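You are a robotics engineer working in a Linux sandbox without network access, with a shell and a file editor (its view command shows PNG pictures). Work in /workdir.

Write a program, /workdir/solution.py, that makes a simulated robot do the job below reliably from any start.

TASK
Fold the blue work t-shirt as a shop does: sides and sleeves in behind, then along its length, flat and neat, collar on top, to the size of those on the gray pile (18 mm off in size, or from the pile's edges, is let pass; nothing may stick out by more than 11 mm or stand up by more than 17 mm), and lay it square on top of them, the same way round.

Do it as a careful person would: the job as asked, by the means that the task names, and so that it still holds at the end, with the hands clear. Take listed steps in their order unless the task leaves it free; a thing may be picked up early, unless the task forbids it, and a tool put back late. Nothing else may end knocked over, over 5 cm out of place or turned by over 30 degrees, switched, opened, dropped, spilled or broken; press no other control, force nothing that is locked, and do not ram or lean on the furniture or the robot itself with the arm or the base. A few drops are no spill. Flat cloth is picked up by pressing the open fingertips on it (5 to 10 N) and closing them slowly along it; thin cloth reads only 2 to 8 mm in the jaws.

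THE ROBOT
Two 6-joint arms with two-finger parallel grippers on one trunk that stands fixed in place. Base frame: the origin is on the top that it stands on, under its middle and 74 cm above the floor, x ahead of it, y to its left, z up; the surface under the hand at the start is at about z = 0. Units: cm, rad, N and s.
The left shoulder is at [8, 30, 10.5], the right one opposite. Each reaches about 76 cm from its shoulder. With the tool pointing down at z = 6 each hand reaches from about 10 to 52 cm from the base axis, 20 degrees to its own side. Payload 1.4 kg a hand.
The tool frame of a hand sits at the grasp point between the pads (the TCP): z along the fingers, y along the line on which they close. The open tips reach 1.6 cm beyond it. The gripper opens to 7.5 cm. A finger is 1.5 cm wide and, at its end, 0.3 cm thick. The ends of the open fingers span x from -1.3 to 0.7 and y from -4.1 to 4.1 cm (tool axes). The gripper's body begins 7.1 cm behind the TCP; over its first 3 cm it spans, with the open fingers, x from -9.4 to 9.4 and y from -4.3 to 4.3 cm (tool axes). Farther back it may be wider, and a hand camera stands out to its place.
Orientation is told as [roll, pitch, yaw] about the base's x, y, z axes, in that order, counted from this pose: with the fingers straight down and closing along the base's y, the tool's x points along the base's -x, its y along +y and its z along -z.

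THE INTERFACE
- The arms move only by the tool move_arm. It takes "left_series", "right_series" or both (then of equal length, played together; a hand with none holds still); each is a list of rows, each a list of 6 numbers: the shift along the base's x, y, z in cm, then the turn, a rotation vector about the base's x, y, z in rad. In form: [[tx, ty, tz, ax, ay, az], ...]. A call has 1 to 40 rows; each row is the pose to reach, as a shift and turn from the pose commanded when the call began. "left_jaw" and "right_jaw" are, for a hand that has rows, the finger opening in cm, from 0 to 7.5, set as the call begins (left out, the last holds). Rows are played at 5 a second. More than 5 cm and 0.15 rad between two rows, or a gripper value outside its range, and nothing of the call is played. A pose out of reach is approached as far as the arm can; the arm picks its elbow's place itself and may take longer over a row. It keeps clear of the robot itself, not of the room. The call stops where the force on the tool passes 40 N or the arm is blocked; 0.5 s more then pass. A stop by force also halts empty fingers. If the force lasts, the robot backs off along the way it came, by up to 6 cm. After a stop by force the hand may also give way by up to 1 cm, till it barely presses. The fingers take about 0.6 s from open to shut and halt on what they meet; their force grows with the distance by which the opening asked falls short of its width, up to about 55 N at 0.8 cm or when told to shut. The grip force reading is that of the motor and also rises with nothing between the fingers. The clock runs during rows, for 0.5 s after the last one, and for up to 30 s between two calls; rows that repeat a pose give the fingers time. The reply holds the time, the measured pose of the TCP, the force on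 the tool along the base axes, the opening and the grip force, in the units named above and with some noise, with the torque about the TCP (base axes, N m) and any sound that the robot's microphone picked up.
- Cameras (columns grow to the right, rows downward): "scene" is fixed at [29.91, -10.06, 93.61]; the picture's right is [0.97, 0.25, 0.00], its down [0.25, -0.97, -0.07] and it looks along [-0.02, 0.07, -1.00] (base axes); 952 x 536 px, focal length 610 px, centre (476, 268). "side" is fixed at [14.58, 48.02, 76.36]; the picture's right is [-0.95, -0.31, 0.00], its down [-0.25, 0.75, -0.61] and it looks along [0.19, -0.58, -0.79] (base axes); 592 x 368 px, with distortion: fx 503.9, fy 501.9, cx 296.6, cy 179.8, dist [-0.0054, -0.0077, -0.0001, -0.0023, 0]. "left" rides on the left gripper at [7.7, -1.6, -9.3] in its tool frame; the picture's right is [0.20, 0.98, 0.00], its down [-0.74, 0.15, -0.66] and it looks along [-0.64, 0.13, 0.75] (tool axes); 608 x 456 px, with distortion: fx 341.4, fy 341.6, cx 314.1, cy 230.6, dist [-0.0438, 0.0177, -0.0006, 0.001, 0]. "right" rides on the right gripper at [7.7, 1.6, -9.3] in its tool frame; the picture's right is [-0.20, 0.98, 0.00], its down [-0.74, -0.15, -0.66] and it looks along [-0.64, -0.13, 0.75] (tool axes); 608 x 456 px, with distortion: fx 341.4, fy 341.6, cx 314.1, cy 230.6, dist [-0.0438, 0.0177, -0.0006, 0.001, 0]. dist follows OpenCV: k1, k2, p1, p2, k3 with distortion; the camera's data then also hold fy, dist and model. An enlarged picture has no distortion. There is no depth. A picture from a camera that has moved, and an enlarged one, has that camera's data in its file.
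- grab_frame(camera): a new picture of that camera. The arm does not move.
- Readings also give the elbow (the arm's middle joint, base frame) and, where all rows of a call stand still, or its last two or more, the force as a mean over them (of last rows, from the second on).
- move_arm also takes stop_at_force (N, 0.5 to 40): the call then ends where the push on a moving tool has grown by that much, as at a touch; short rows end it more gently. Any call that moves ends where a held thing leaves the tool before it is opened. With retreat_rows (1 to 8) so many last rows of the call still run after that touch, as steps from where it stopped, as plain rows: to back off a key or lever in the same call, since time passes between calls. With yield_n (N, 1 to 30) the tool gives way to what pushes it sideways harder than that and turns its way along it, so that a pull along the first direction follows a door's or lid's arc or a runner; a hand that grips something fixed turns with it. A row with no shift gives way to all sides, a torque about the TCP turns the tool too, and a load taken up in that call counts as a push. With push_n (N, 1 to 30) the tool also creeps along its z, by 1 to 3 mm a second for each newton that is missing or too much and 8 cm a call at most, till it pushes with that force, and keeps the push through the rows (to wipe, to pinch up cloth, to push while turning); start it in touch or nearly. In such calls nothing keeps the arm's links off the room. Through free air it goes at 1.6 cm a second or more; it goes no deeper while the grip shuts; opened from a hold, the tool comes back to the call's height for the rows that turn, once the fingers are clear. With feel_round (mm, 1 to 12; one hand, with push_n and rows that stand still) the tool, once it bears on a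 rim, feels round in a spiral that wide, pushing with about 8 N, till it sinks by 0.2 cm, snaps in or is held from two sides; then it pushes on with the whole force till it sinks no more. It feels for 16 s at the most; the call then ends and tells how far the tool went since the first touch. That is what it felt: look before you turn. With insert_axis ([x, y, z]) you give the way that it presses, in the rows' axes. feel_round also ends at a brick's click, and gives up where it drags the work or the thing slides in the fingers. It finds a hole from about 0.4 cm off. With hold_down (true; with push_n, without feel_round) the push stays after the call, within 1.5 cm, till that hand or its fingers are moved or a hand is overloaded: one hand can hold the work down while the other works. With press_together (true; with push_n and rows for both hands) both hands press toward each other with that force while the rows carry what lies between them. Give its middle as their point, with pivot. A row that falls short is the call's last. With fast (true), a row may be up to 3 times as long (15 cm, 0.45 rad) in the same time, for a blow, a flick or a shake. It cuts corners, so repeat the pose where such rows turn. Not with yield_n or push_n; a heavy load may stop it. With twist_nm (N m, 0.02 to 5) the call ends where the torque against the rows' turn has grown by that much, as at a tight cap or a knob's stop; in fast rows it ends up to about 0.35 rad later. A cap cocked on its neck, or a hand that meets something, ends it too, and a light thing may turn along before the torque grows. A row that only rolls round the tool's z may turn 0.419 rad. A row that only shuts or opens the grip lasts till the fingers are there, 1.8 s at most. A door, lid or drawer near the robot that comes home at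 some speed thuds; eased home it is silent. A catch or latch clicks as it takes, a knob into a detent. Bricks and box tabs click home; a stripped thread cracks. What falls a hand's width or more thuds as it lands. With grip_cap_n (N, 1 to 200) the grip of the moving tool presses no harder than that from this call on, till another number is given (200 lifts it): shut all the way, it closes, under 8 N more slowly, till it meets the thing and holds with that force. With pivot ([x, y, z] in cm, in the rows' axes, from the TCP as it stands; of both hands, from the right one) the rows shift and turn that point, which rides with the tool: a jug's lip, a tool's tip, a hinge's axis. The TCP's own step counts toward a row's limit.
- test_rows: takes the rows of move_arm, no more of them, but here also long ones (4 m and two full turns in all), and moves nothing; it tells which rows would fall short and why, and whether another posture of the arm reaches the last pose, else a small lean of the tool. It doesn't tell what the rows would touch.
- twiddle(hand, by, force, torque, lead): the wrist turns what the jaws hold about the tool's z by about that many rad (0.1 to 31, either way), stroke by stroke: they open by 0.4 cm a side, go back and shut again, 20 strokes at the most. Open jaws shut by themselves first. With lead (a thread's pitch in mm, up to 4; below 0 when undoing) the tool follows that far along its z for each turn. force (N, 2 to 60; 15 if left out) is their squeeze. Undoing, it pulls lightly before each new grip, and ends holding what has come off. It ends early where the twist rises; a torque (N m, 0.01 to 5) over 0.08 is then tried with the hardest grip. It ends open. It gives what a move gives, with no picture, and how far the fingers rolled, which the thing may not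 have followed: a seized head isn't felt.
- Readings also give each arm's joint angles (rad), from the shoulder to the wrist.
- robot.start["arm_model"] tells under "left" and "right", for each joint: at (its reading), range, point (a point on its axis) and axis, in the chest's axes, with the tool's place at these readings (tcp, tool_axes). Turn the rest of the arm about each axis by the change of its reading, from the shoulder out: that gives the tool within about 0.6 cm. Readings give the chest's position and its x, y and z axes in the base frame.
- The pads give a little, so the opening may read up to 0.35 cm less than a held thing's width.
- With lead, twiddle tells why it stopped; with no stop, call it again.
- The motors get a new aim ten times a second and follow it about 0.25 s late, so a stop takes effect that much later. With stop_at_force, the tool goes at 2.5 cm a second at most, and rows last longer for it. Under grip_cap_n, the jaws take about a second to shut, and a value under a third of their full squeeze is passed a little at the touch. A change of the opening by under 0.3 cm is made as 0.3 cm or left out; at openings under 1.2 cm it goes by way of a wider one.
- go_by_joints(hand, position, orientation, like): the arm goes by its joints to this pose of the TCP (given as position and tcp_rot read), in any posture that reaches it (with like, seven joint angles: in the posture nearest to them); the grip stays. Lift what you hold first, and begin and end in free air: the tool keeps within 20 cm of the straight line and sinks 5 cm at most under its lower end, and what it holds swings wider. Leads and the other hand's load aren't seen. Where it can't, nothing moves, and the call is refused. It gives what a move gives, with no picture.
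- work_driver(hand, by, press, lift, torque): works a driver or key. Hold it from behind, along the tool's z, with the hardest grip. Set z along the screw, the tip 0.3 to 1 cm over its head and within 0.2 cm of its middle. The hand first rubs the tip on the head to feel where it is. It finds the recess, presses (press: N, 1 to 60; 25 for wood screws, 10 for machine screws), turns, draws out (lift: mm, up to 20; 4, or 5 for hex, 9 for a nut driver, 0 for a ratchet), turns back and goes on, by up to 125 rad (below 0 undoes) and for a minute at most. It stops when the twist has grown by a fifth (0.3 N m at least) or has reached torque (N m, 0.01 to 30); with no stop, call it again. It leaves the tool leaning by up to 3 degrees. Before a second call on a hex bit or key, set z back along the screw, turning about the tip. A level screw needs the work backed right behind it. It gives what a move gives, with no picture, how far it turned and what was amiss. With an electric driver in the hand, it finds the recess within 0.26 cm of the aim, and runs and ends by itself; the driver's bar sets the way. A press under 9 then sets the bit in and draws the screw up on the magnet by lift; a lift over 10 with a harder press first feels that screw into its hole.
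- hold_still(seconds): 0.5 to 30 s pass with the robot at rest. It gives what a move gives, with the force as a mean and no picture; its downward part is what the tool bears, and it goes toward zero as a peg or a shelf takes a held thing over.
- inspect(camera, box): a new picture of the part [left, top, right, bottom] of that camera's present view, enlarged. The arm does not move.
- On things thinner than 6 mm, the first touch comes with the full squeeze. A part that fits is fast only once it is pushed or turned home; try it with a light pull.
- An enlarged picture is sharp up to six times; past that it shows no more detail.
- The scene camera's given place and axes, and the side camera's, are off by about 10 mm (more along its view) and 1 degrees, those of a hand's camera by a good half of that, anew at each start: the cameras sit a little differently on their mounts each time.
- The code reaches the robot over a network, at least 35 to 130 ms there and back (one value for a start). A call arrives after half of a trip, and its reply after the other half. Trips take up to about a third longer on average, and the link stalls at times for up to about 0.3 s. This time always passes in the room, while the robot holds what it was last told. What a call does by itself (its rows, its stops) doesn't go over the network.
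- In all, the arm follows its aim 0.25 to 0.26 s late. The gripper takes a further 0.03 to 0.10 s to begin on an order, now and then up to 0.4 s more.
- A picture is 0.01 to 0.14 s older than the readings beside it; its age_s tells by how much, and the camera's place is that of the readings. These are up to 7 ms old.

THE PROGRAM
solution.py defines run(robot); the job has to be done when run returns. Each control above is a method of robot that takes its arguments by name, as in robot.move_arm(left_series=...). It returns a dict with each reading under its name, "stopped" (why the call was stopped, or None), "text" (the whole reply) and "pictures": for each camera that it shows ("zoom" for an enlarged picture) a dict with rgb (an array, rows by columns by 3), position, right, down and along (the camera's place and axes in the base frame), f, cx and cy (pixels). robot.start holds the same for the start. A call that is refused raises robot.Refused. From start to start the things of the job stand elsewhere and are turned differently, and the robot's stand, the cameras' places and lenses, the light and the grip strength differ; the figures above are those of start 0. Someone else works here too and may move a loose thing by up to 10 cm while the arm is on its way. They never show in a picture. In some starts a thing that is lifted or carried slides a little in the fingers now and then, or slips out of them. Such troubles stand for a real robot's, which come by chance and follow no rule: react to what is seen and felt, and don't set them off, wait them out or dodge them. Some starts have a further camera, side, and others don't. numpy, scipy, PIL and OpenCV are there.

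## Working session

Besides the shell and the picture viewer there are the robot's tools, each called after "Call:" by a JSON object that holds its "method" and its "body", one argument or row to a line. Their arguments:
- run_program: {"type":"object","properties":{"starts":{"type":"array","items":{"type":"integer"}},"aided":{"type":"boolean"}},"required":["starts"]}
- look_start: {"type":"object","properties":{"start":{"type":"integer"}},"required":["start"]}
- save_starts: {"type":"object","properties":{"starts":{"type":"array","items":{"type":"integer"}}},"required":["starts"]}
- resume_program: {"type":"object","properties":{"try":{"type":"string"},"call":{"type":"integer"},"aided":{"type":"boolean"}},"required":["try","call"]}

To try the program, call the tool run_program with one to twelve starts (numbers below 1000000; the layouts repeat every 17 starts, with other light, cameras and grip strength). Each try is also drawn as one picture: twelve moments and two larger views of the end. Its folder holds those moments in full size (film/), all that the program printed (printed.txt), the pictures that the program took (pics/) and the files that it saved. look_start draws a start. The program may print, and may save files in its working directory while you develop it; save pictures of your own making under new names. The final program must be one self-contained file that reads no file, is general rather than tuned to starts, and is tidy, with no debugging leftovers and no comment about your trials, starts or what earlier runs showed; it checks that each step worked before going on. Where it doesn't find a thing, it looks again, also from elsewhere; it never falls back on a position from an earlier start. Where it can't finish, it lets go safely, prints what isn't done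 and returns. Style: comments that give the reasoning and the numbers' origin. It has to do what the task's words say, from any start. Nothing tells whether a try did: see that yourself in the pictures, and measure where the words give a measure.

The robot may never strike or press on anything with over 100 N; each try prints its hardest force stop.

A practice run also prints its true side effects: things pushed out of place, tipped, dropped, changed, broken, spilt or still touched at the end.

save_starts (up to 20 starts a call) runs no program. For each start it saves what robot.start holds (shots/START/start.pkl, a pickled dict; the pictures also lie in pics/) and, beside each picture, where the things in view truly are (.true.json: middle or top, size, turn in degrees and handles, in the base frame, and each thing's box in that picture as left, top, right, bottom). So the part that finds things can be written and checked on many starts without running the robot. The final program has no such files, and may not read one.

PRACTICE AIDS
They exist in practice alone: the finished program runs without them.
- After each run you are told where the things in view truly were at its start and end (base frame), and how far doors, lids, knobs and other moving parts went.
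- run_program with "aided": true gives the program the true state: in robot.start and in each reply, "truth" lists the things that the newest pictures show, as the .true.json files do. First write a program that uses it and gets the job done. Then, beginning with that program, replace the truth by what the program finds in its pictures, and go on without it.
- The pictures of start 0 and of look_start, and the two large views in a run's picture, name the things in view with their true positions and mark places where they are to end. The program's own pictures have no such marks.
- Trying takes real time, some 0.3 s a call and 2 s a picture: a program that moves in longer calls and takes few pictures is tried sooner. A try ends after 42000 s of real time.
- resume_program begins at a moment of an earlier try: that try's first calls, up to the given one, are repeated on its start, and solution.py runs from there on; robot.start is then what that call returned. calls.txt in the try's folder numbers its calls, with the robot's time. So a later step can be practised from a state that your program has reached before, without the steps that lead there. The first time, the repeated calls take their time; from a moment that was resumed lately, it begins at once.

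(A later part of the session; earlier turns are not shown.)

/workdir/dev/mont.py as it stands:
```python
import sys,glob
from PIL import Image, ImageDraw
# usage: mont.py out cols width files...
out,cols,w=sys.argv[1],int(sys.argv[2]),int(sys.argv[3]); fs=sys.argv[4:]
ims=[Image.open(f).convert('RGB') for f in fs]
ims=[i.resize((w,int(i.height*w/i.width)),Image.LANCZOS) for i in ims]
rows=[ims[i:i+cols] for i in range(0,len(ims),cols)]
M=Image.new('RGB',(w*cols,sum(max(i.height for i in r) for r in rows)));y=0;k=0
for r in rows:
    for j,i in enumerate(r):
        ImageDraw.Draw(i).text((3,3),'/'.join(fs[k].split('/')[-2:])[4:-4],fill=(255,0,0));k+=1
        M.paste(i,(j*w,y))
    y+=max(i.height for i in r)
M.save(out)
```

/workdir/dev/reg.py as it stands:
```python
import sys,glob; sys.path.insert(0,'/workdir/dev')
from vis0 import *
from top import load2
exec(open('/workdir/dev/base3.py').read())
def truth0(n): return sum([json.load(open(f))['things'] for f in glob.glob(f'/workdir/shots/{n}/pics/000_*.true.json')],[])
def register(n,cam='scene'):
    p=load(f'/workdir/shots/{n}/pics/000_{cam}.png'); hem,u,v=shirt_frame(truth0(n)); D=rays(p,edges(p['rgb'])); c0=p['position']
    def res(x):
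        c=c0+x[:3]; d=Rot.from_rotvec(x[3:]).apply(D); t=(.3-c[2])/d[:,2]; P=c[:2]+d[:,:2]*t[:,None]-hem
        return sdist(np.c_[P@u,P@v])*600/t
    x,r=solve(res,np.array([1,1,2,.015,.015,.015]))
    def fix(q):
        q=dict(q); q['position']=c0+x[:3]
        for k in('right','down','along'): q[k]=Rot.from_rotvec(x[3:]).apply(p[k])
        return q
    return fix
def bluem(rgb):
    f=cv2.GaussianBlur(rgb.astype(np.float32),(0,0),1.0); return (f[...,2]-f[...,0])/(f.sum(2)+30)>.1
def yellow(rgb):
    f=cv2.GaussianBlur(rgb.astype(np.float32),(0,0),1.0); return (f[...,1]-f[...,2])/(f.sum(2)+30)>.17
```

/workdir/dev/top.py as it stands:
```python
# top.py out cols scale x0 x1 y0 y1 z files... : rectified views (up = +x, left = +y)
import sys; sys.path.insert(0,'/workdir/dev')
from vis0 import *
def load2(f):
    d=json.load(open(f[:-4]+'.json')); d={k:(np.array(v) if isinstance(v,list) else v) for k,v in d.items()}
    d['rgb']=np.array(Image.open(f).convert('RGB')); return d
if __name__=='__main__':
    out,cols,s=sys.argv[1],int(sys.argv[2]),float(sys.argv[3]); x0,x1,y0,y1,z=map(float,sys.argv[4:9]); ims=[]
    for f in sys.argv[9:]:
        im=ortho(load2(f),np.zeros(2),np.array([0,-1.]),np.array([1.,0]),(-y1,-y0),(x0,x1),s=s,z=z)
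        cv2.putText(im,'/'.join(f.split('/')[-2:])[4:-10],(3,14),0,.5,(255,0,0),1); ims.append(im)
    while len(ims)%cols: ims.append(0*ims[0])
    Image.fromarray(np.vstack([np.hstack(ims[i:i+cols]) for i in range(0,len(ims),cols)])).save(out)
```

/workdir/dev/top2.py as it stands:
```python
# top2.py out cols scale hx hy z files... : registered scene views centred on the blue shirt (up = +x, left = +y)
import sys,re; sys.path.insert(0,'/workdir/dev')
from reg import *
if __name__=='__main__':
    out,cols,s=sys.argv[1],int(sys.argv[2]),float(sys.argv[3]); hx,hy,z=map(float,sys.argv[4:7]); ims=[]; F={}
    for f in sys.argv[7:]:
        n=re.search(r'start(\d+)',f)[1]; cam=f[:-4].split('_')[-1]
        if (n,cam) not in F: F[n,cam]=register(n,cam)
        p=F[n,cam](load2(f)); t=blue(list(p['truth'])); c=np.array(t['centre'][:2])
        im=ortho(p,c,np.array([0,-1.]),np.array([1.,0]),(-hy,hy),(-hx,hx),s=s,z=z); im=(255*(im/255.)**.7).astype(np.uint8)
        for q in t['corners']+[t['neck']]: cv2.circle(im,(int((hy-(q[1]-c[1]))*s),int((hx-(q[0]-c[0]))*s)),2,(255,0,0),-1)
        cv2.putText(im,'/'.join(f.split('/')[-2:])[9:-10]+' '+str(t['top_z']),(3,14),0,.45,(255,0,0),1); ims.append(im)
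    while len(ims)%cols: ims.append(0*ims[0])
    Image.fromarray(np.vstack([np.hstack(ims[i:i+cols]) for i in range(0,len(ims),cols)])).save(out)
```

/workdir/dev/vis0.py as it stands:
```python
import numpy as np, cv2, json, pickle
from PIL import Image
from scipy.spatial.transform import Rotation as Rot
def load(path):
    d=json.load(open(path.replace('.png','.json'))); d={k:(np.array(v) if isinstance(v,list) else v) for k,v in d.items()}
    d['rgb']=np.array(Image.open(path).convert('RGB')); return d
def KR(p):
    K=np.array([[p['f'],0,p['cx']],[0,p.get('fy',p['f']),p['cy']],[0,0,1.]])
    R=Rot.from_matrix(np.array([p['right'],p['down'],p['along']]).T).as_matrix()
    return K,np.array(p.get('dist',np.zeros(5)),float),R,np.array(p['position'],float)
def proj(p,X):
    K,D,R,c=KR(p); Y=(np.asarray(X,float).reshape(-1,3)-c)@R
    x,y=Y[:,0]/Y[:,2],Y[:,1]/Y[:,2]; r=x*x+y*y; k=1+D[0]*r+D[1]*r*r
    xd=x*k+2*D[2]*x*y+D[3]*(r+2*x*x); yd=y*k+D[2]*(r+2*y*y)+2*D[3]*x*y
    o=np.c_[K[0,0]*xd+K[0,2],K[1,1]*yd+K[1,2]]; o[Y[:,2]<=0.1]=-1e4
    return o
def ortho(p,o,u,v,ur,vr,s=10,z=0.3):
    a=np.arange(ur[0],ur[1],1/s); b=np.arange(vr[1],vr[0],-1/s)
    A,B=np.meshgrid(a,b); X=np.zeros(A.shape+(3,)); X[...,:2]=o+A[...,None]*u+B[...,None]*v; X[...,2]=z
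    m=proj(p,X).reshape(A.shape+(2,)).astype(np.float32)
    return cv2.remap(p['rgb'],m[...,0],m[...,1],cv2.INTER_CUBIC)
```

View /tmp/a.png

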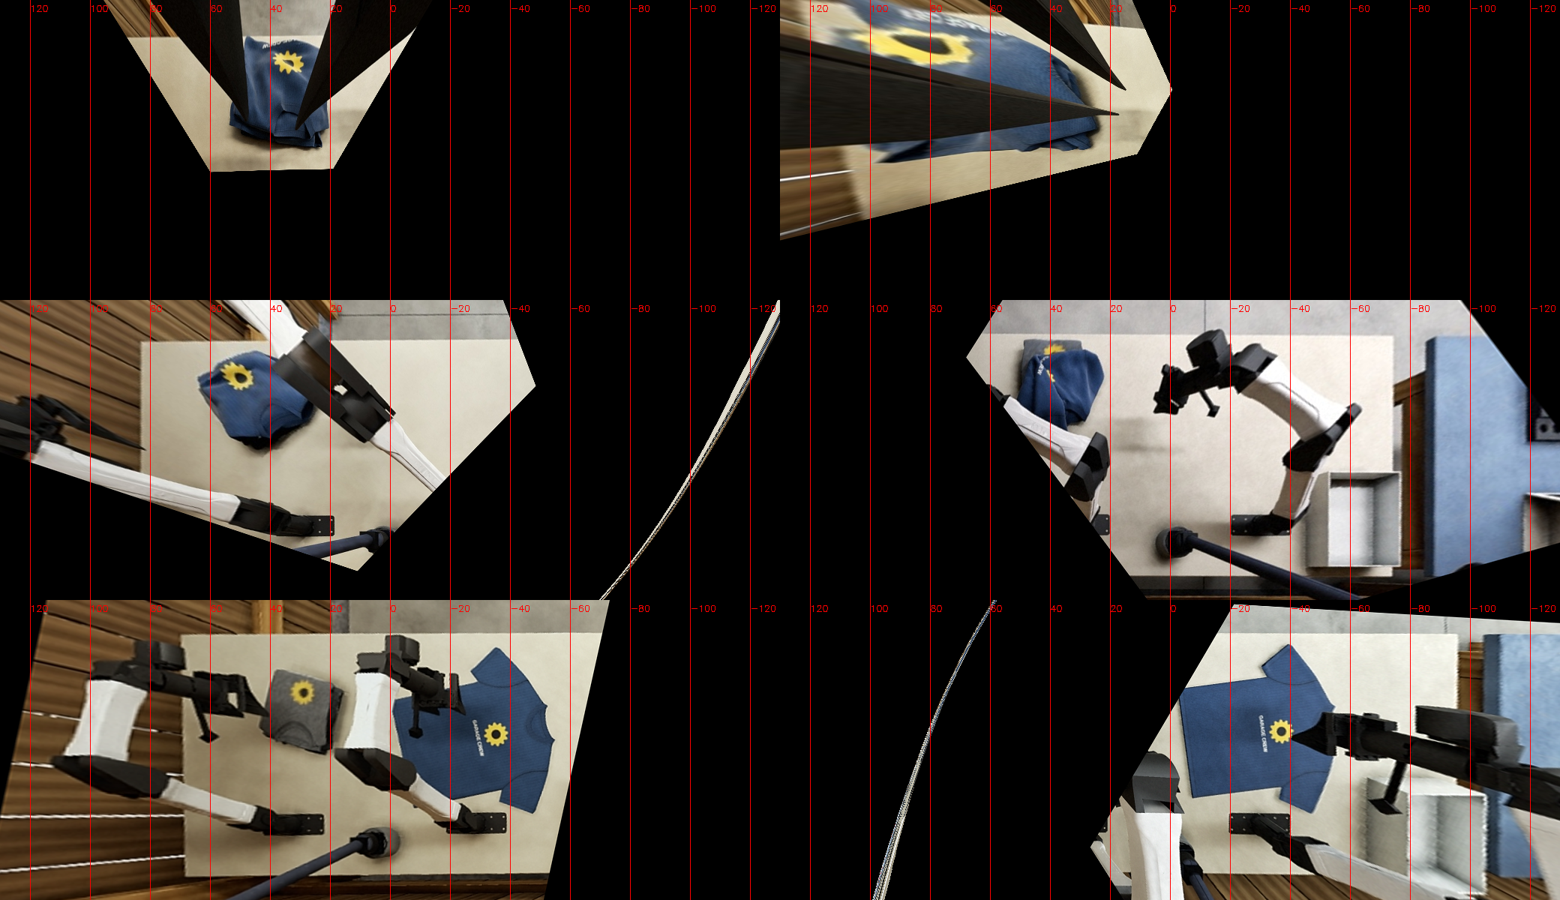

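View /tmp/b.png

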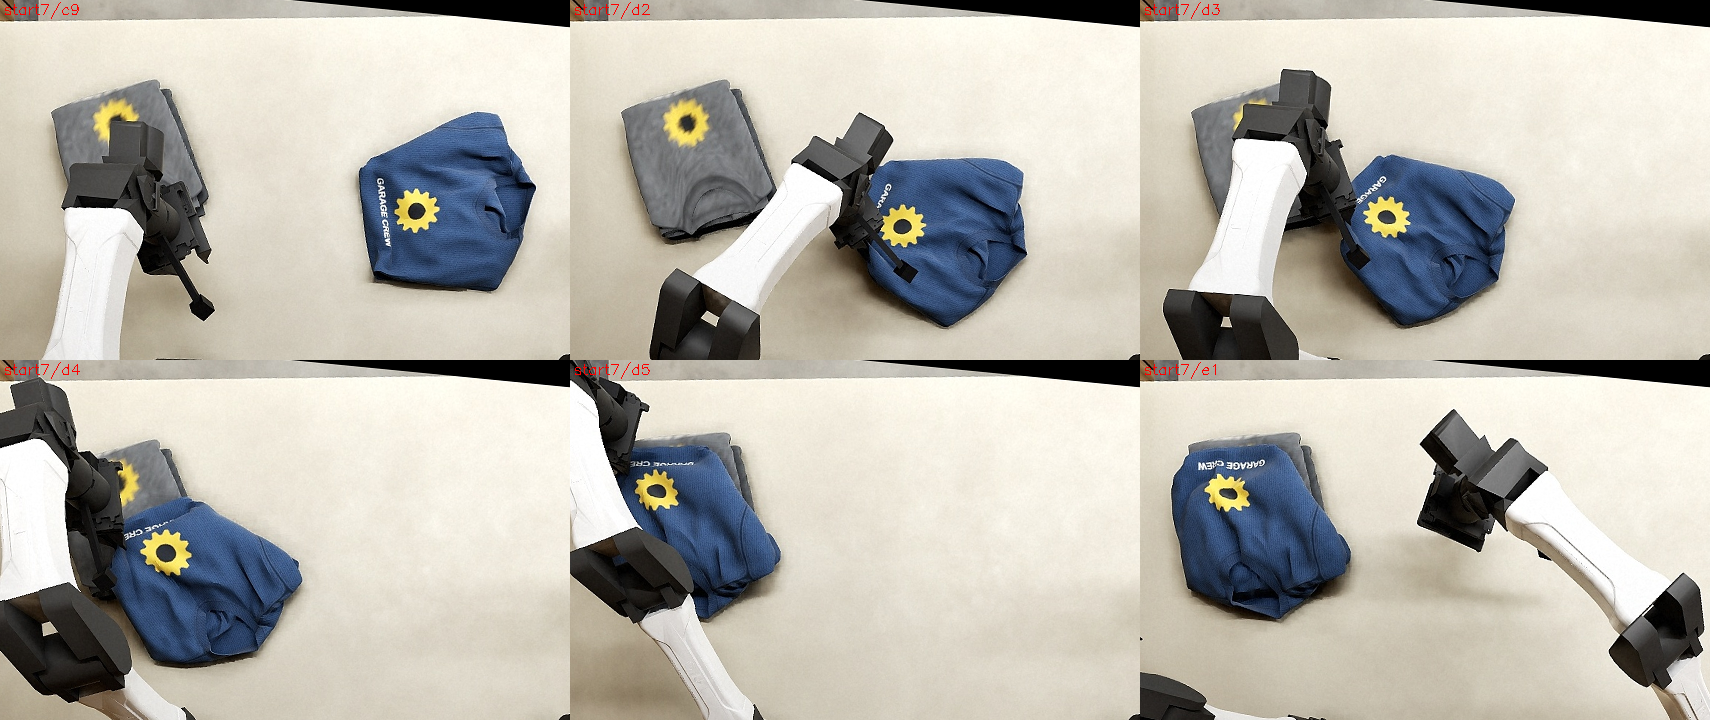

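```bash
cd /workdir; sed -i "s/str(t\['size'\])/str(t['top_z'])/" dev/top2.py; rm /tmp/a.png /tmp/b.png
python3 dev/top2.py /tmp/a.png 4 8 16 29 1 runs/008_start{1,7,8,16,11,2,3,10}/b9_scene.jpg; python3 dev/top2.py /tmp/b.png 4 11 19 21 2 runs/008_start{1,7,8,16,11,6,3,10}/c9_scene.jpg
```

```text
(no output)
```

View /tmp/a.png

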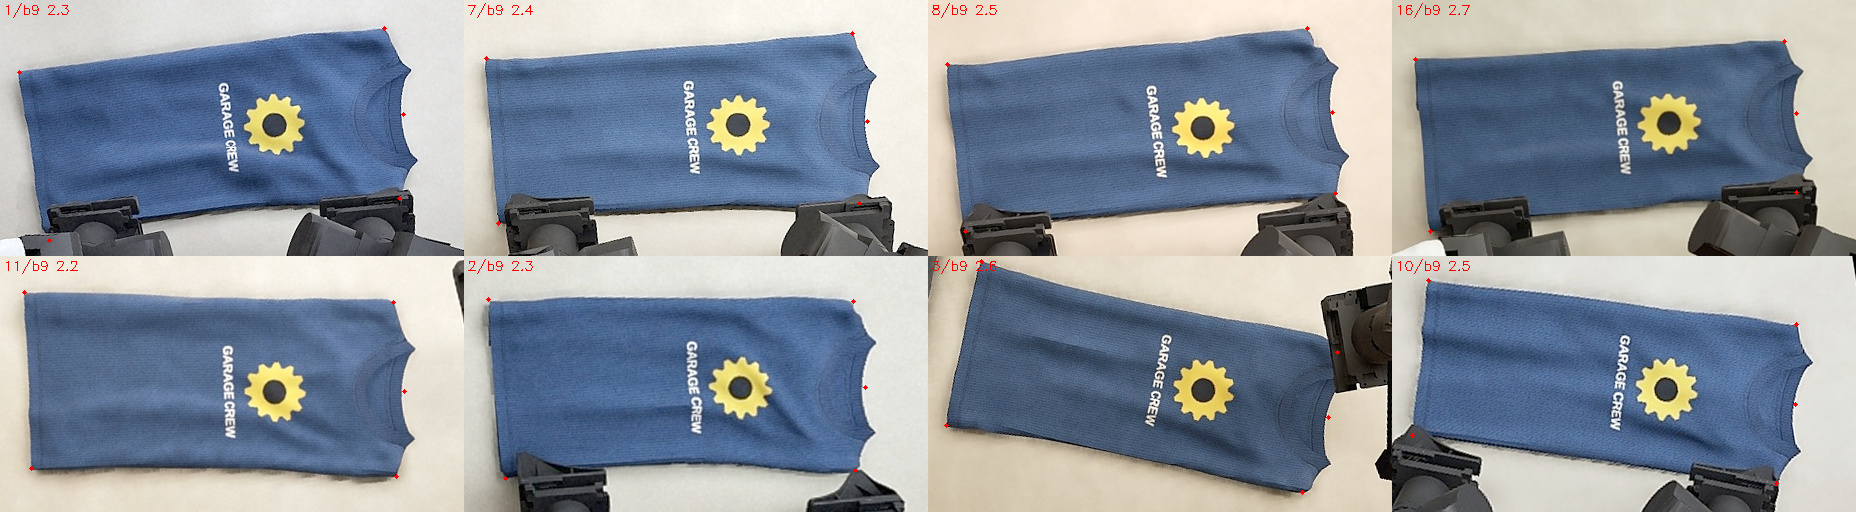

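View /tmp/b.png

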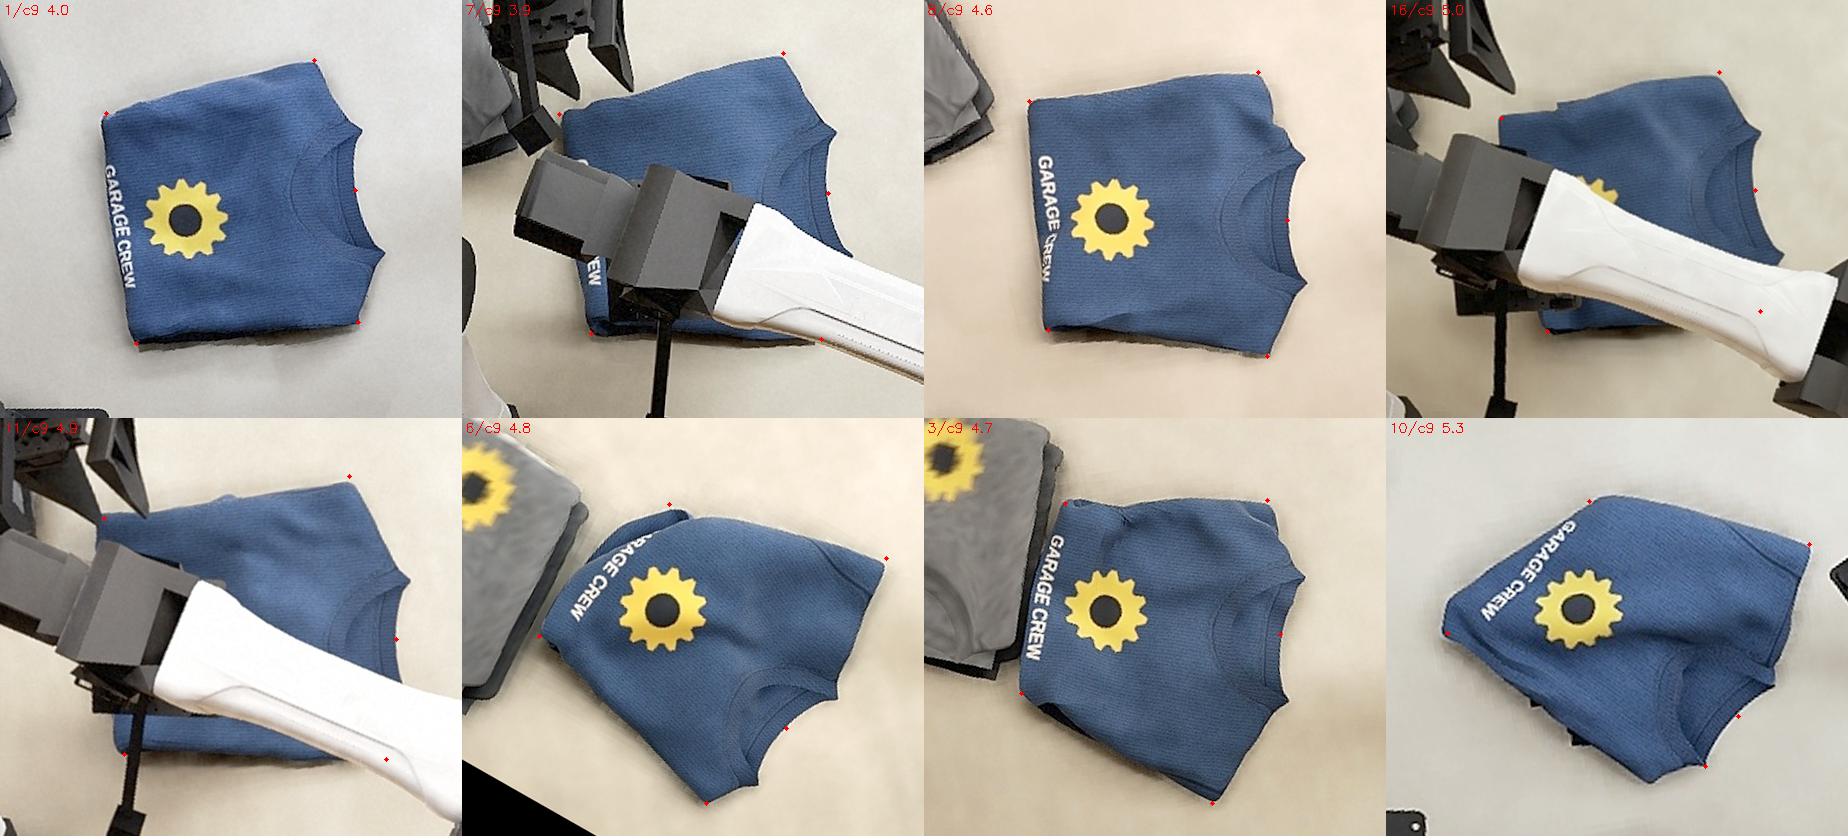

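```bash
cd /workdir; ls runs/008_start*/c2_side.jpg; python3 dev/mont.py /tmp/a.png 4 480 runs/008_start1/c{2,3}_{scene,side,left,right}.jpg runs/008_start8/c{2,3}_{scene,side,left,right}.jpg ; for n in 1 8 6 10; do grep -A2 "\] c \(close\|leg\)" runs/008_start$n/log.txt | cut -c1-150 | sed 's/F \[.*\] w/w/'; grep "TRUTH \(b9\|c[239]\)" runs/008_start$n/log.txt | sed 's/"centre": [^]]*\],//; s/"lies_open"//; s/, /,/g'; done
```

```text
runs/008_start0/c2_side.jpg
runs/008_start1/c2_side.jpg
runs/008_start10/c2_side.jpg
runs/008_start11/c2_side.jpg
runs/008_start14/c2_side.jpg
runs/008_start15/c2_side.jpg
runs/008_start16/c2_side.jpg
runs/008_start2/c2_side.jpg
runs/008_start3/c2_side.jpg
runs/008_start6/c2_side.jpg
runs/008_start7/c2_side.jpg
runs/008_start8/c2_side.jpg
[51] c close t=57.3 real=2125 stopped=None
     left [36.59 -1.96  0.59] [ 6. -1.  1.] err [-0.13  0.04  1.61] [-0.  -0.7  0.2] w 0.62 g 36.4
     right [19.98 -3.29  0.43] [ 6.  1. 16.] err [0.34 0.66 1.04] [-0.5  0.9  0.9] w 0.57 g 35.3
--
[54] c leg0 t=61.6 real=2352 stopped=None
     left [ 38.87 -22.82  15.02] [  6. -54.  -4.] err [-0.24  1.28 -0.98] [-0.1  1.9 -5.2] w 0.6 g 34.9
     right [ 22.61 -25.23  15.7 ] [6. 3. 6.] err [ 0.04  0.76 -0.3 ] [-0.2 -0.5 -0.2] w 0.57 g 35.2
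--
[59] c leg1 t=63.4 real=2444 stopped=None
     left [36.63  1.39 14.3 ] [  6. -25.  -8.] err [  2.08 -14.57   2.3 ] [-0.7 -7.2 -1.9] w 0.6 g 34.5
     right [19.72  0.2  14.44] [6. 1. 5.] err [  1.71 -13.87   2.44] [-0.3 -6.5 -0.8] w 0.57 g 35.5
--
[64] c leg2 t=65.2 real=2539 stopped=None
     left [34.12 12.44 11.71] [  7. -18.  -9.] err [-0.27 -7.53  9.51] [ 0.3 -1.3 -3.5] w 0.6 g 35.0
     right [18.53  8.98 12.94] [6. 4. 6.] err [ 1.27 -9.04 10.74] [-0.1  3.1  0.9] w 0.57 g 35.3
  TRUTH b9 45 { "corners": [[41.7,-23.4,1.0],[36.3,22.2,1.3],[15.2,18.4,0.4],[20.5,-25.3,0.6]],"top_z": 2.3,"own_corners": [[30.5,21.7,0.2],[21.4,20.1,0.1],[33.5,-18.8,1.0],[26.5,-16.8,0.1]],: 0.54,"neck": [31.0,-25.8,0.2]}
  TRUTH c2 58 { "corners": [[44.4,-31.8,1.0],[41.2,-12.5,0.9],[20.2,-13.9,1.2],[22.1,-33.6,0.4]],"top_z": 18.3,"own_corners": [[34.9,-13.3,0.2],[26.2,-13.8,0.2],[34.6,-25.2,0.9],[33.2,-23.5,1.1]],: 0.26,"neck": [33.7,-33.8,0.2]}
  TRUTH c3 63 { "corners": [[40.9,-6.4,1.4],[37.2,3.8,6.9],[17.4,0.4,8.2],[17.0,-10.0,0.5]],"top_z": 17.1,"own_corners": [[31.4,-2.9,0.1],[23.8,-2.7,0.2],[29.5,-4.1,1.6],[28.5,-4.0,1.4]],: 0.18,"neck": [29.1,-9.9,0.2]}
  TRUTH c9 73 { "corners": [[41.1,0.6,1.7],[36.3,19.5,2.0],[15.4,16.8,1.0],[17.3,-3.4,0.6]],"top_z": 4.0,"own_corners": [[31.5,3.3,0.1],[23.7,2.8,0.1],[29.8,2.4,2.0],[28.7,2.2,1.7]],: 0.29,"neck": [29.3,-3.1,0.2]}
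[51] c close t=54.2 real=1936 stopped=None
     left [38.99 -2.46  0.44] [ 5. -1. -1.] err [-0.29  0.13  1.67] [-0.1 -1.3 -0.2] w 0.71 g 38.6
     right [22.56 -3.71  0.86] [ 5.  1. 19.] err [0.5  0.5  1.16] [0.1 0.9 0.6] w 0.5 g 36.9
--
[54] c leg0 t=58.4 real=2173 stopped=None
     left [ 40.98 -22.83  16.07] [  6. -53.   0.] err [ 0.04  0.47 -0.93] [ 0.4  0.8 -0.5] w 0.63 g 44.9
     right [ 24.65 -24.6   17.12] [6. 4. 5.] err [0.12 0.23 0.12] [ 0.2 -0.2 -0.2] w 0.48 g 35.9
--
[59] c leg1 t=60.6 real=2280 stopped=None
     left [37.4  14.51 12.46] [  5. -24. -11.] err [ 0.11 -1.26  0.46] [-0.2 -2.5  0.1] w 0.63 g 44.0
     right [21.51 13.15 13.1 ] [6. 7. 6.] err [ 0.64 -1.09  1.1 ] [ 0.5  0.4 -0.2] w 0.48 g 35.8
--
[64] c leg2 t=62.1 real=2363 stopped=stopped in row 2 (left hand): the arm was blocked (arm near the other arm); the commanded pose is now the measure
     left [37.32 14.46 12.51] [  5. -24. -10.] err [-0.19 -5.36 10.31] [-0.2 -7.5 -1.4] w 0.63 g 43.7
     right [21.42 13.14 13.16] [6. 6. 6.] err [ 1.51 -5.02 10.96] [0.2 5.3 1.3] w 0.48 g 36.1
  TRUTH b9 45 { "corners": [[43.6,-23.5,0.5],[39.1,21.5,0.9],[18.3,19.2,0.9],[23.0,-27.0,1.6]],"top_z": 2.5,"own_corners": [[32.7,21.0,0.2],[25.3,19.8,0.1],[33.5,-20.1,0.3],[28.8,-17.5,0.1]],: 0.55,"neck": [33.1,-26.7,0.2]}
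  TRUTH c2 58 { "corners": [[42.6,-32.3,0.3],[43.1,-11.7,0.6],[21.7,-12.6,0.2],[20.3,-32.5,0.3]],"top_z": 18.9,"own_corners": [[36.6,-12.5,0.2],[28.1,-12.7,0.2],[33.3,-23.8,0.1],[32.3,-20.3,0.2]],: 0.27,"neck": [31.6,-33.8,0.2]}
  TRUTH c3 63 { "corners": [[42.8,2.6,0.6],[39.7,15.6,14.2],[20.3,13.1,8.3],[17.4,2.2,0.5]],"top_z": 15.2,"own_corners": [[35.7,8.3,0.1],[27.4,7.3,0.1],[31.8,5.9,1.1],[30.6,6.8,1.1]],: 0.2,"neck": [29.7,0.3,0.2]}
  TRUTH c9 73 { "corners": [[43.1,3.0,0.9],[40.5,23.8,1.7],[19.7,22.1,3.3],[17.3,2.2,0.6]],"top_z": 4.6,"own_corners": [[35.7,8.2,0.1],[27.4,7.3,0.1],[31.8,5.9,1.3],[30.5,6.8,1.2]],: 0.3,"neck": [29.7,0.4,0.2]}
[51] c close t=65.3 real=2039 stopped=None
     left [ 22.93 -16.36   0.97] [-12.  -1.   5.] err [-0.33 -1.79  1.83] [ 1.9 -1.4 -0.5] w 0.65 g 36.0
     right [ 41.47 -20.88  -0.12] [-12.  14.  -8.] err [ 1.73 -2.25  0.63] [ 1.7 14.3  3.6] w 0.0 g 11.9
--
[54] c leg0 t=67.9 real=2175 stopped=None
     left [ 21.36 -23.25  14.26] [-11. -25.   4.] err [ 0.74  2.49 -4.74] [ 2.7 12.3 -2.3] w 0.61 g 37.6
     right [ 41.57 -29.31  15.88] [-9. 34.  5.] err [ 2.43  1.01 -3.12] [ 5.3 12.7 -1.2] w 0.0 g 12.1
--
[59] c leg1 t=69.8 real=2257 stopped=None
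     left [29.87 10.95  8.37] [-12. -18.   2.] err [ 0.73  2.17 -3.63] [ 1.5 10.8 -1.4] w 0.61 g 38.0
     right [49.99  5.01  9.78] [-9. 37.  1.] err [ 2.33  0.81 -2.22] [ 4.7 12.9 -1.2] w 0.0 g 12.7
--
[64] c leg2 t=72.0 real=2371 stopped=None
     left [30.27 12.31  2.42] [-13. -28.   4.] err [ 0.47 -0.42  0.22] [1.1 2.4 0.9] w 0.59 g 36.8
     right [51.44  8.93  0.19] [-9. 35.  1.] err [ 2.53  0.92 -2.01] [ 5.  13.8 -0.5] w 0.0 g 12.3
  TRUTH b9 45 { "corners": [[46.3,4.4,0.2],[28.2,8.3,1.0],[16.5,-36.2,1.6],[35.7,-40.7,0.9]],"top_z": 2.4,"own_corners": [[40.9,5.8,0.2],[32.0,5.8,0.1],[28.8,-33.9,0.5],[23.7,-29.1,0.1]],: 0.51,"neck": [26.0,-39.2,0.2]}
  TRUTH c2 58 { "corners": [[37.3,-2.2,0.8],[14.4,-13.8,0.4],[13.1,-33.6,1.0],[33.1,-39.2,0.4]],"top_z": 15.3,"own_corners": [[32.8,1.7,1.3],[20.6,-11.4,0.2],[27.1,-32.2,0.5],[22.7,-26.8,0.1]],: 0.39,"neck": [22.6,-37.5,0.2]}
  TRUTH c3 63 { "corners": [[41.1,7.4,0.6],[27.5,12.0,7.9],[17.0,-4.1,0.2],[36.7,-16.9,0.7]],"top_z": 10.5,"own_corners": [[35.5,11.5,1.3],[24.2,-1.1,0.2],[32.2,-4.9,0.5],[29.4,-11.7,0.1]],: 0.28,"neck": [21.9,-6.8,0.2]}
  TRUTH c9 73 { "corners": [[42.5,3.6,1.0],[30.5,15.5,3.2],[15.4,0.3,1.0],[37.6,-16.1,0.8]],"top_z": 4.8,"own_corners": [[36.0,12.3,1.2],[24.2,-1.2,0.2],[32.3,-4.5,0.5],[29.7,-11.5,0.2]],: 0.3,"neck": [22.2,-7.0,0.2]}
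[51] c close t=54.4 real=1948 stopped=None
     left [24.05 -8.02  1.31] [-11.  -0.  12.] err [0.16 0.41 1.35] [-3.5 -0.2  6.1] w 0.21 g 34.1
     right [ 39.39 -11.52   0.73] [ -1.  -0. -12.] err [-1.34 -0.98  1.  ] [ 5.8 -0.4 -0.5] w 0.0 g 29.2
--
[54] c leg0 t=58.2 real=2108 stopped=None
     left [ 22.35 -24.41  18.6 ] [-11. -33.  17.] err [0.5  1.21 0.6 ] [-3.5  1.8  7.8] w 0.21 g 33.5
     right [ 36.56 -28.54  18.58] [-1. 18.  6.] err [-0.82 -0.98  0.58] [ 5.9 -1.8  1.6] w 0.0 g 29.6
--
[59] c leg1 t=60.2 real=2194 stopped=None
     left [26.84 12.83 13.07] [-11. -29.  11.] err [0.27 0.75 1.07] [-3.8  0.2  7.7] w 0.21 g 33.1
     right [40.31  9.23 13.01] [-1. 24.  7.] err [-1.79 -0.91  1.01] [ 6.3 -1.3  2.5] w 0.0 g 29.4
--
[64] c leg2 t=62.5 real=2272 stopped=None
     left [27.09 16.78  3.56] [-11. -30.  11.] err [0.32 0.69 1.36] [-3.8  0.1  8. ] w 0.21 g 34.0
     right [41.64 13.15  3.53] [-1. 22.  6.] err [-1.25 -0.92  1.33] [ 5.8 -1.4  1.8] w 0.0 g 28.9
  TRUTH b9 45 { "corners": [[45.0,13.1,0.5],[25.7,15.1,1.2],[19.7,-30.3,0.3],[39.5,-32.8,1.6]],"top_z": 2.5,"own_corners": [[38.4,14.2,0.2],[32.2,14.1,0.1],[29.7,-26.2,0.2],[29.7,-21.1,0.1]],: 0.53,"neck": [29.5,-32.7,0.2]}
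  TRUTH c2 58 { "corners": [[39.6,-33.0,1.5],[25.3,0.2,0.8],[11.8,-18.6,1.8],[24.0,-36.5,0.2]],"top_z": 18.2,"own_corners": [[20.4,0.3,1.2],[16.8,-15.9,0.2],[29.3,-26.9,0.2],[29.3,-21.7,0.1]],: 0.36,"neck": [29.8,-34.7,0.2]}
  TRUTH c3 63 { "corners": [[37.8,3.7,2.7],[25.5,13.9,12.2],[14.0,-6.4,1.5],[33.7,-16.4,0.4]],"top_z": 13.7,"own_corners": [[19.2,10.0,1.1],[15.9,1.0,0.8],[28.3,-3.8,0.1],[29.9,-9.7,0.1]],: 0.3,"neck": [18.3,-9.5,0.2]}
  TRUTH c9 73 { "corners": [[38.1,4.6,1.0],[26.1,17.5,3.7],[14.0,-5.9,1.4],[34.2,-15.4,0.6]],"top_z": 5.3,"own_corners": [[19.3,10.1,1.0],[15.9,1.2,0.8],[28.5,-3.3,0.2],[30.2,-8.7,0.1]],: 0.32,"neck": [18.6,-8.9,0.2]}
```

View /tmp/a.png

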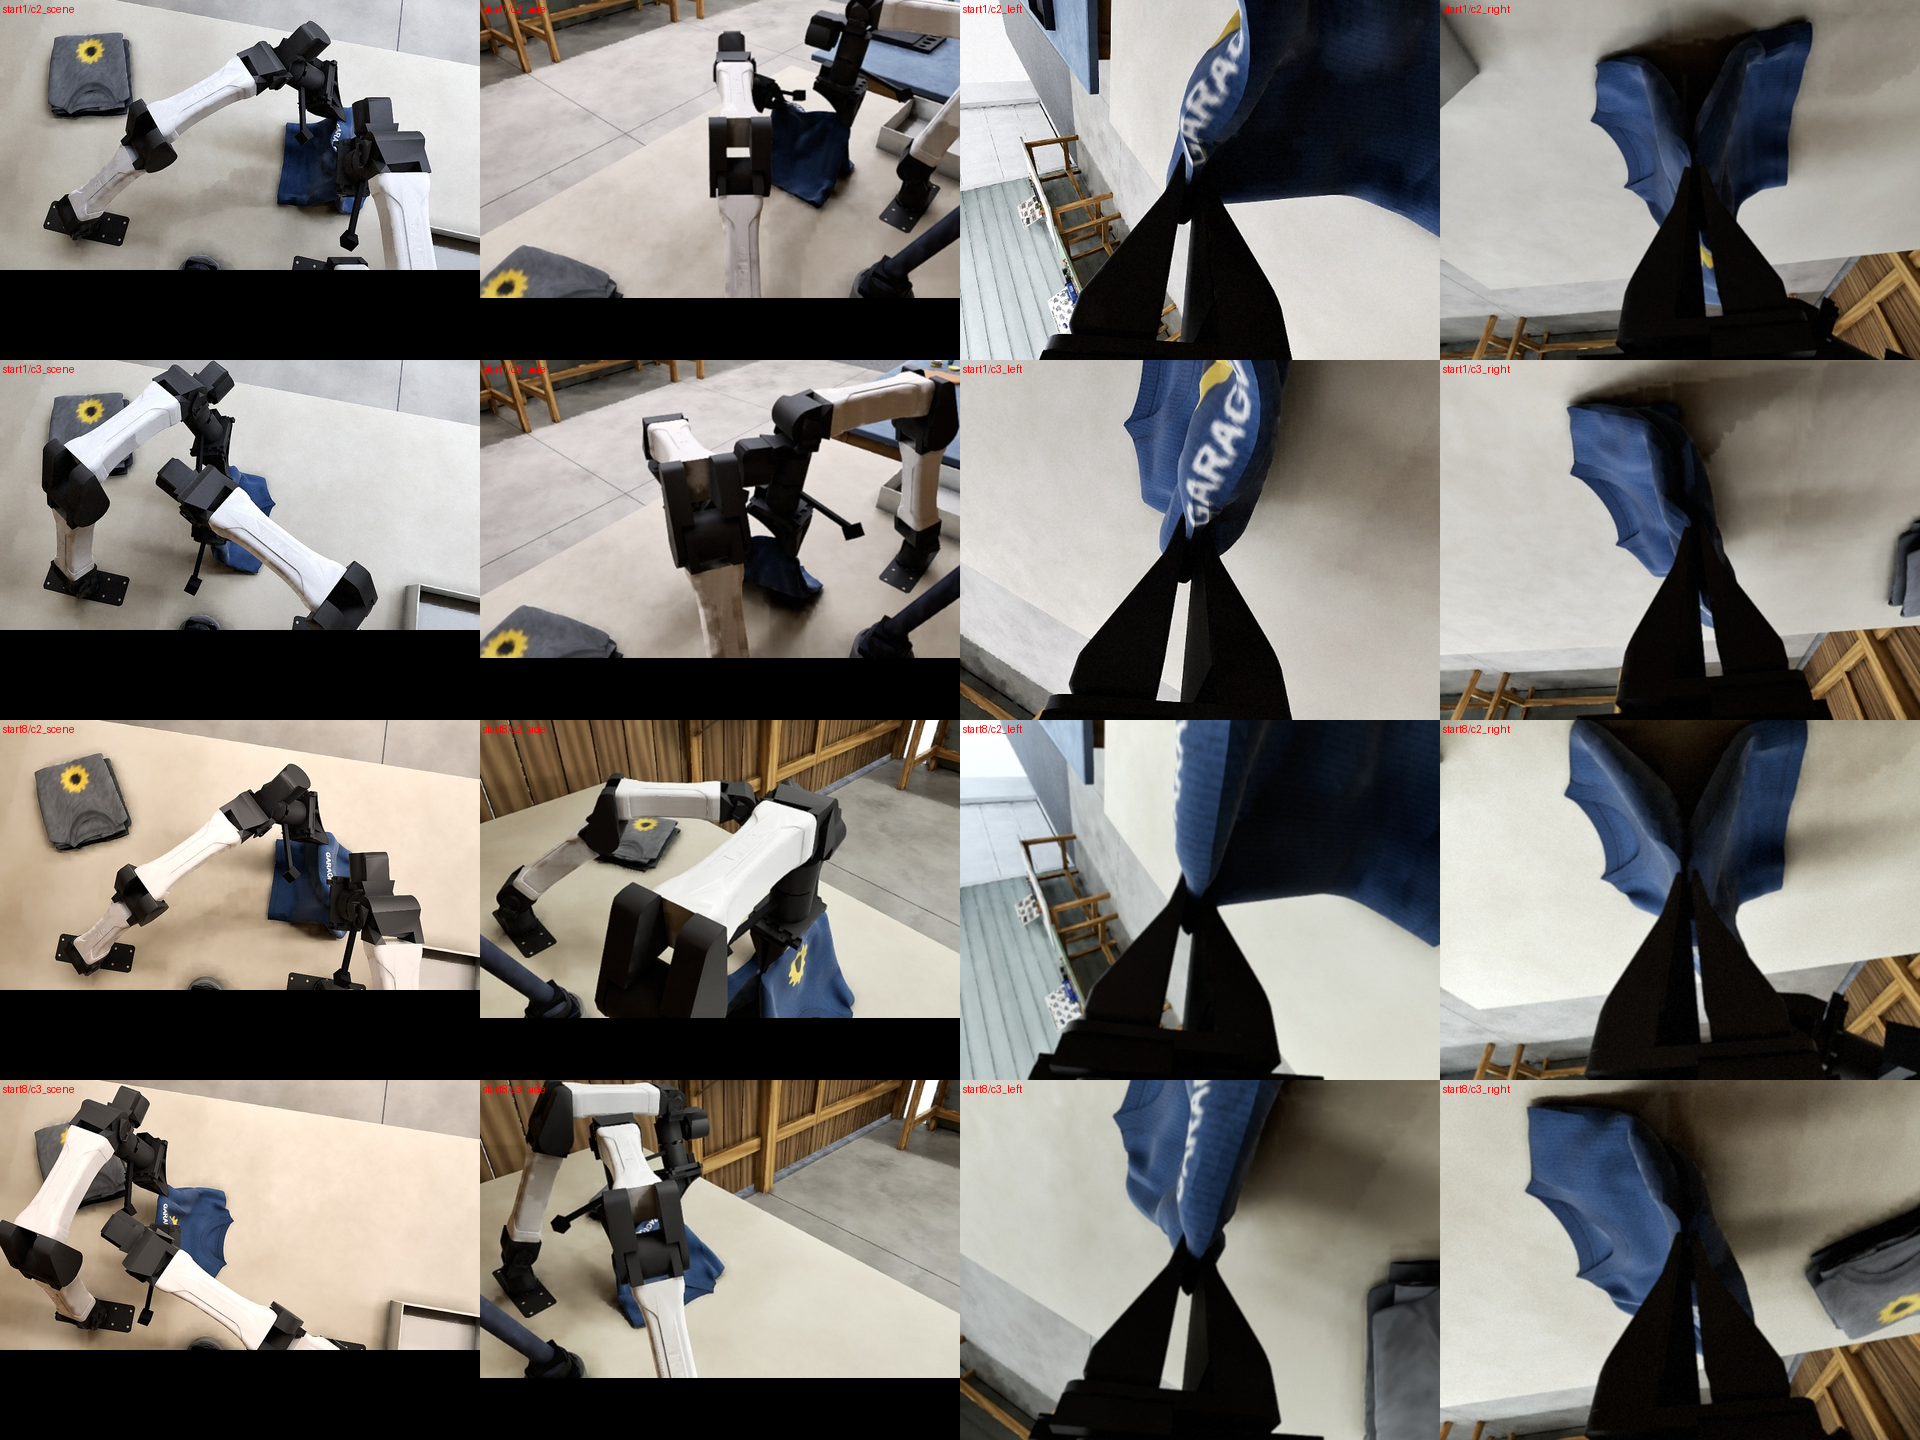

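```bash
cd /workdir; python3 dev/mont.py /tmp/a.png 3 608 runs/008_start{0,1,3,6,8,14}/p_left.jpg; python3 dev/top.py /tmp/b.png 5 6 8 66 -15 48 3 runs/008_start3/{c9,d2,d3,d4,d5,d6,d7,e0}_scene.jpg 2>&1 | tail -1; ls runs/008_start3/d*scene.jpg; grep -A1 "\] d " runs/008_start3/log.txt | cut -c1-150 | grep -v '^--'| sed 's/F \[.*\] w/w/' | paste - - | sed 's/real.*None//'
```

```text
FileNotFoundError: [Errno 2] No such file or directory: 'runs/008_start3/d3_scene.json'
runs/008_start3/d2_scene.jpg
runs/008_start3/d4_scene.jpg
runs/008_start3/d5_scene.jpg
runs/008_start3/d6_scene.jpg
runs/008_start3/d7_scene.jpg
runs/008_start3/d8_scene.jpg
[74] d above t=84.7 	     left [23.63  7.92  4.71] [71.  0.  3.] err [-0.56  1.64  0.71] [2.6 0.4 3.5] w 6.02 g 0.0
[75] d touch t=86.0 	     left [24.02  7.49  1.41] [72. -0.  3.] err [-0.17  1.22  1.11] [ 2.6 -0.1  3.2] w 6.02 g 0.0
[76] d press t=86.8 	     left [23.97  7.54  1.42] [72. -0.  3.] err [-0.22  1.26  0.91] [ 2.6 -0.1  3.3] w 6.02 g 0.2
[78] d close t=90.1 	     left [24.05  7.44  1.5 ] [72. -0.  3.] err [-0.14  1.16  0.99] [ 2.6 -0.2  3.3] w 0.43 g 35.2
[80] d lift t=91.5 	     left [23.19 10.07  6.65] [72.  0.  3.] err [-0.31  1.24  0.65] [2.8 0.2 3.4] w 0.43 g 35.5
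[85] d leg1 t=97.2 	     left [42.99 22.49 11.97] [-32.   0.   9.] err [-0.53  0.89  0.97] [2.8 0.  3.1] w 0.43 g 34.8
[91] d leg2 t=106.6 	     left [42.64 34.27  9.49] [-21.  -1.   9.] err [-0.02  0.71  0.74] [ 1.4 -0.6  3.2] w 0.41 g 34.8
[96] d leg3 t=109.5 	     left [42.3  37.57  8.27] [-37.  -1.   9.] err [-0.61  0.64  0.87] [ 2.3 -0.6  3. ] w 0.41 g 34.6
[101] d leg4 t=112.7 	     left [34.49 38.98  7.35] [-20.  -0.   3.] err [-0.38  0.71  0.85] [ 2.  -0.1  3.3] w 0.41 g 34.0
[106] d leg5 t=116.5 	     left [28.09 37.93  7.35] [-20.   0.   4.] err [0.11 0.91 0.85] [1.6 0.2 4. ] w 0.41 g 34.2
```

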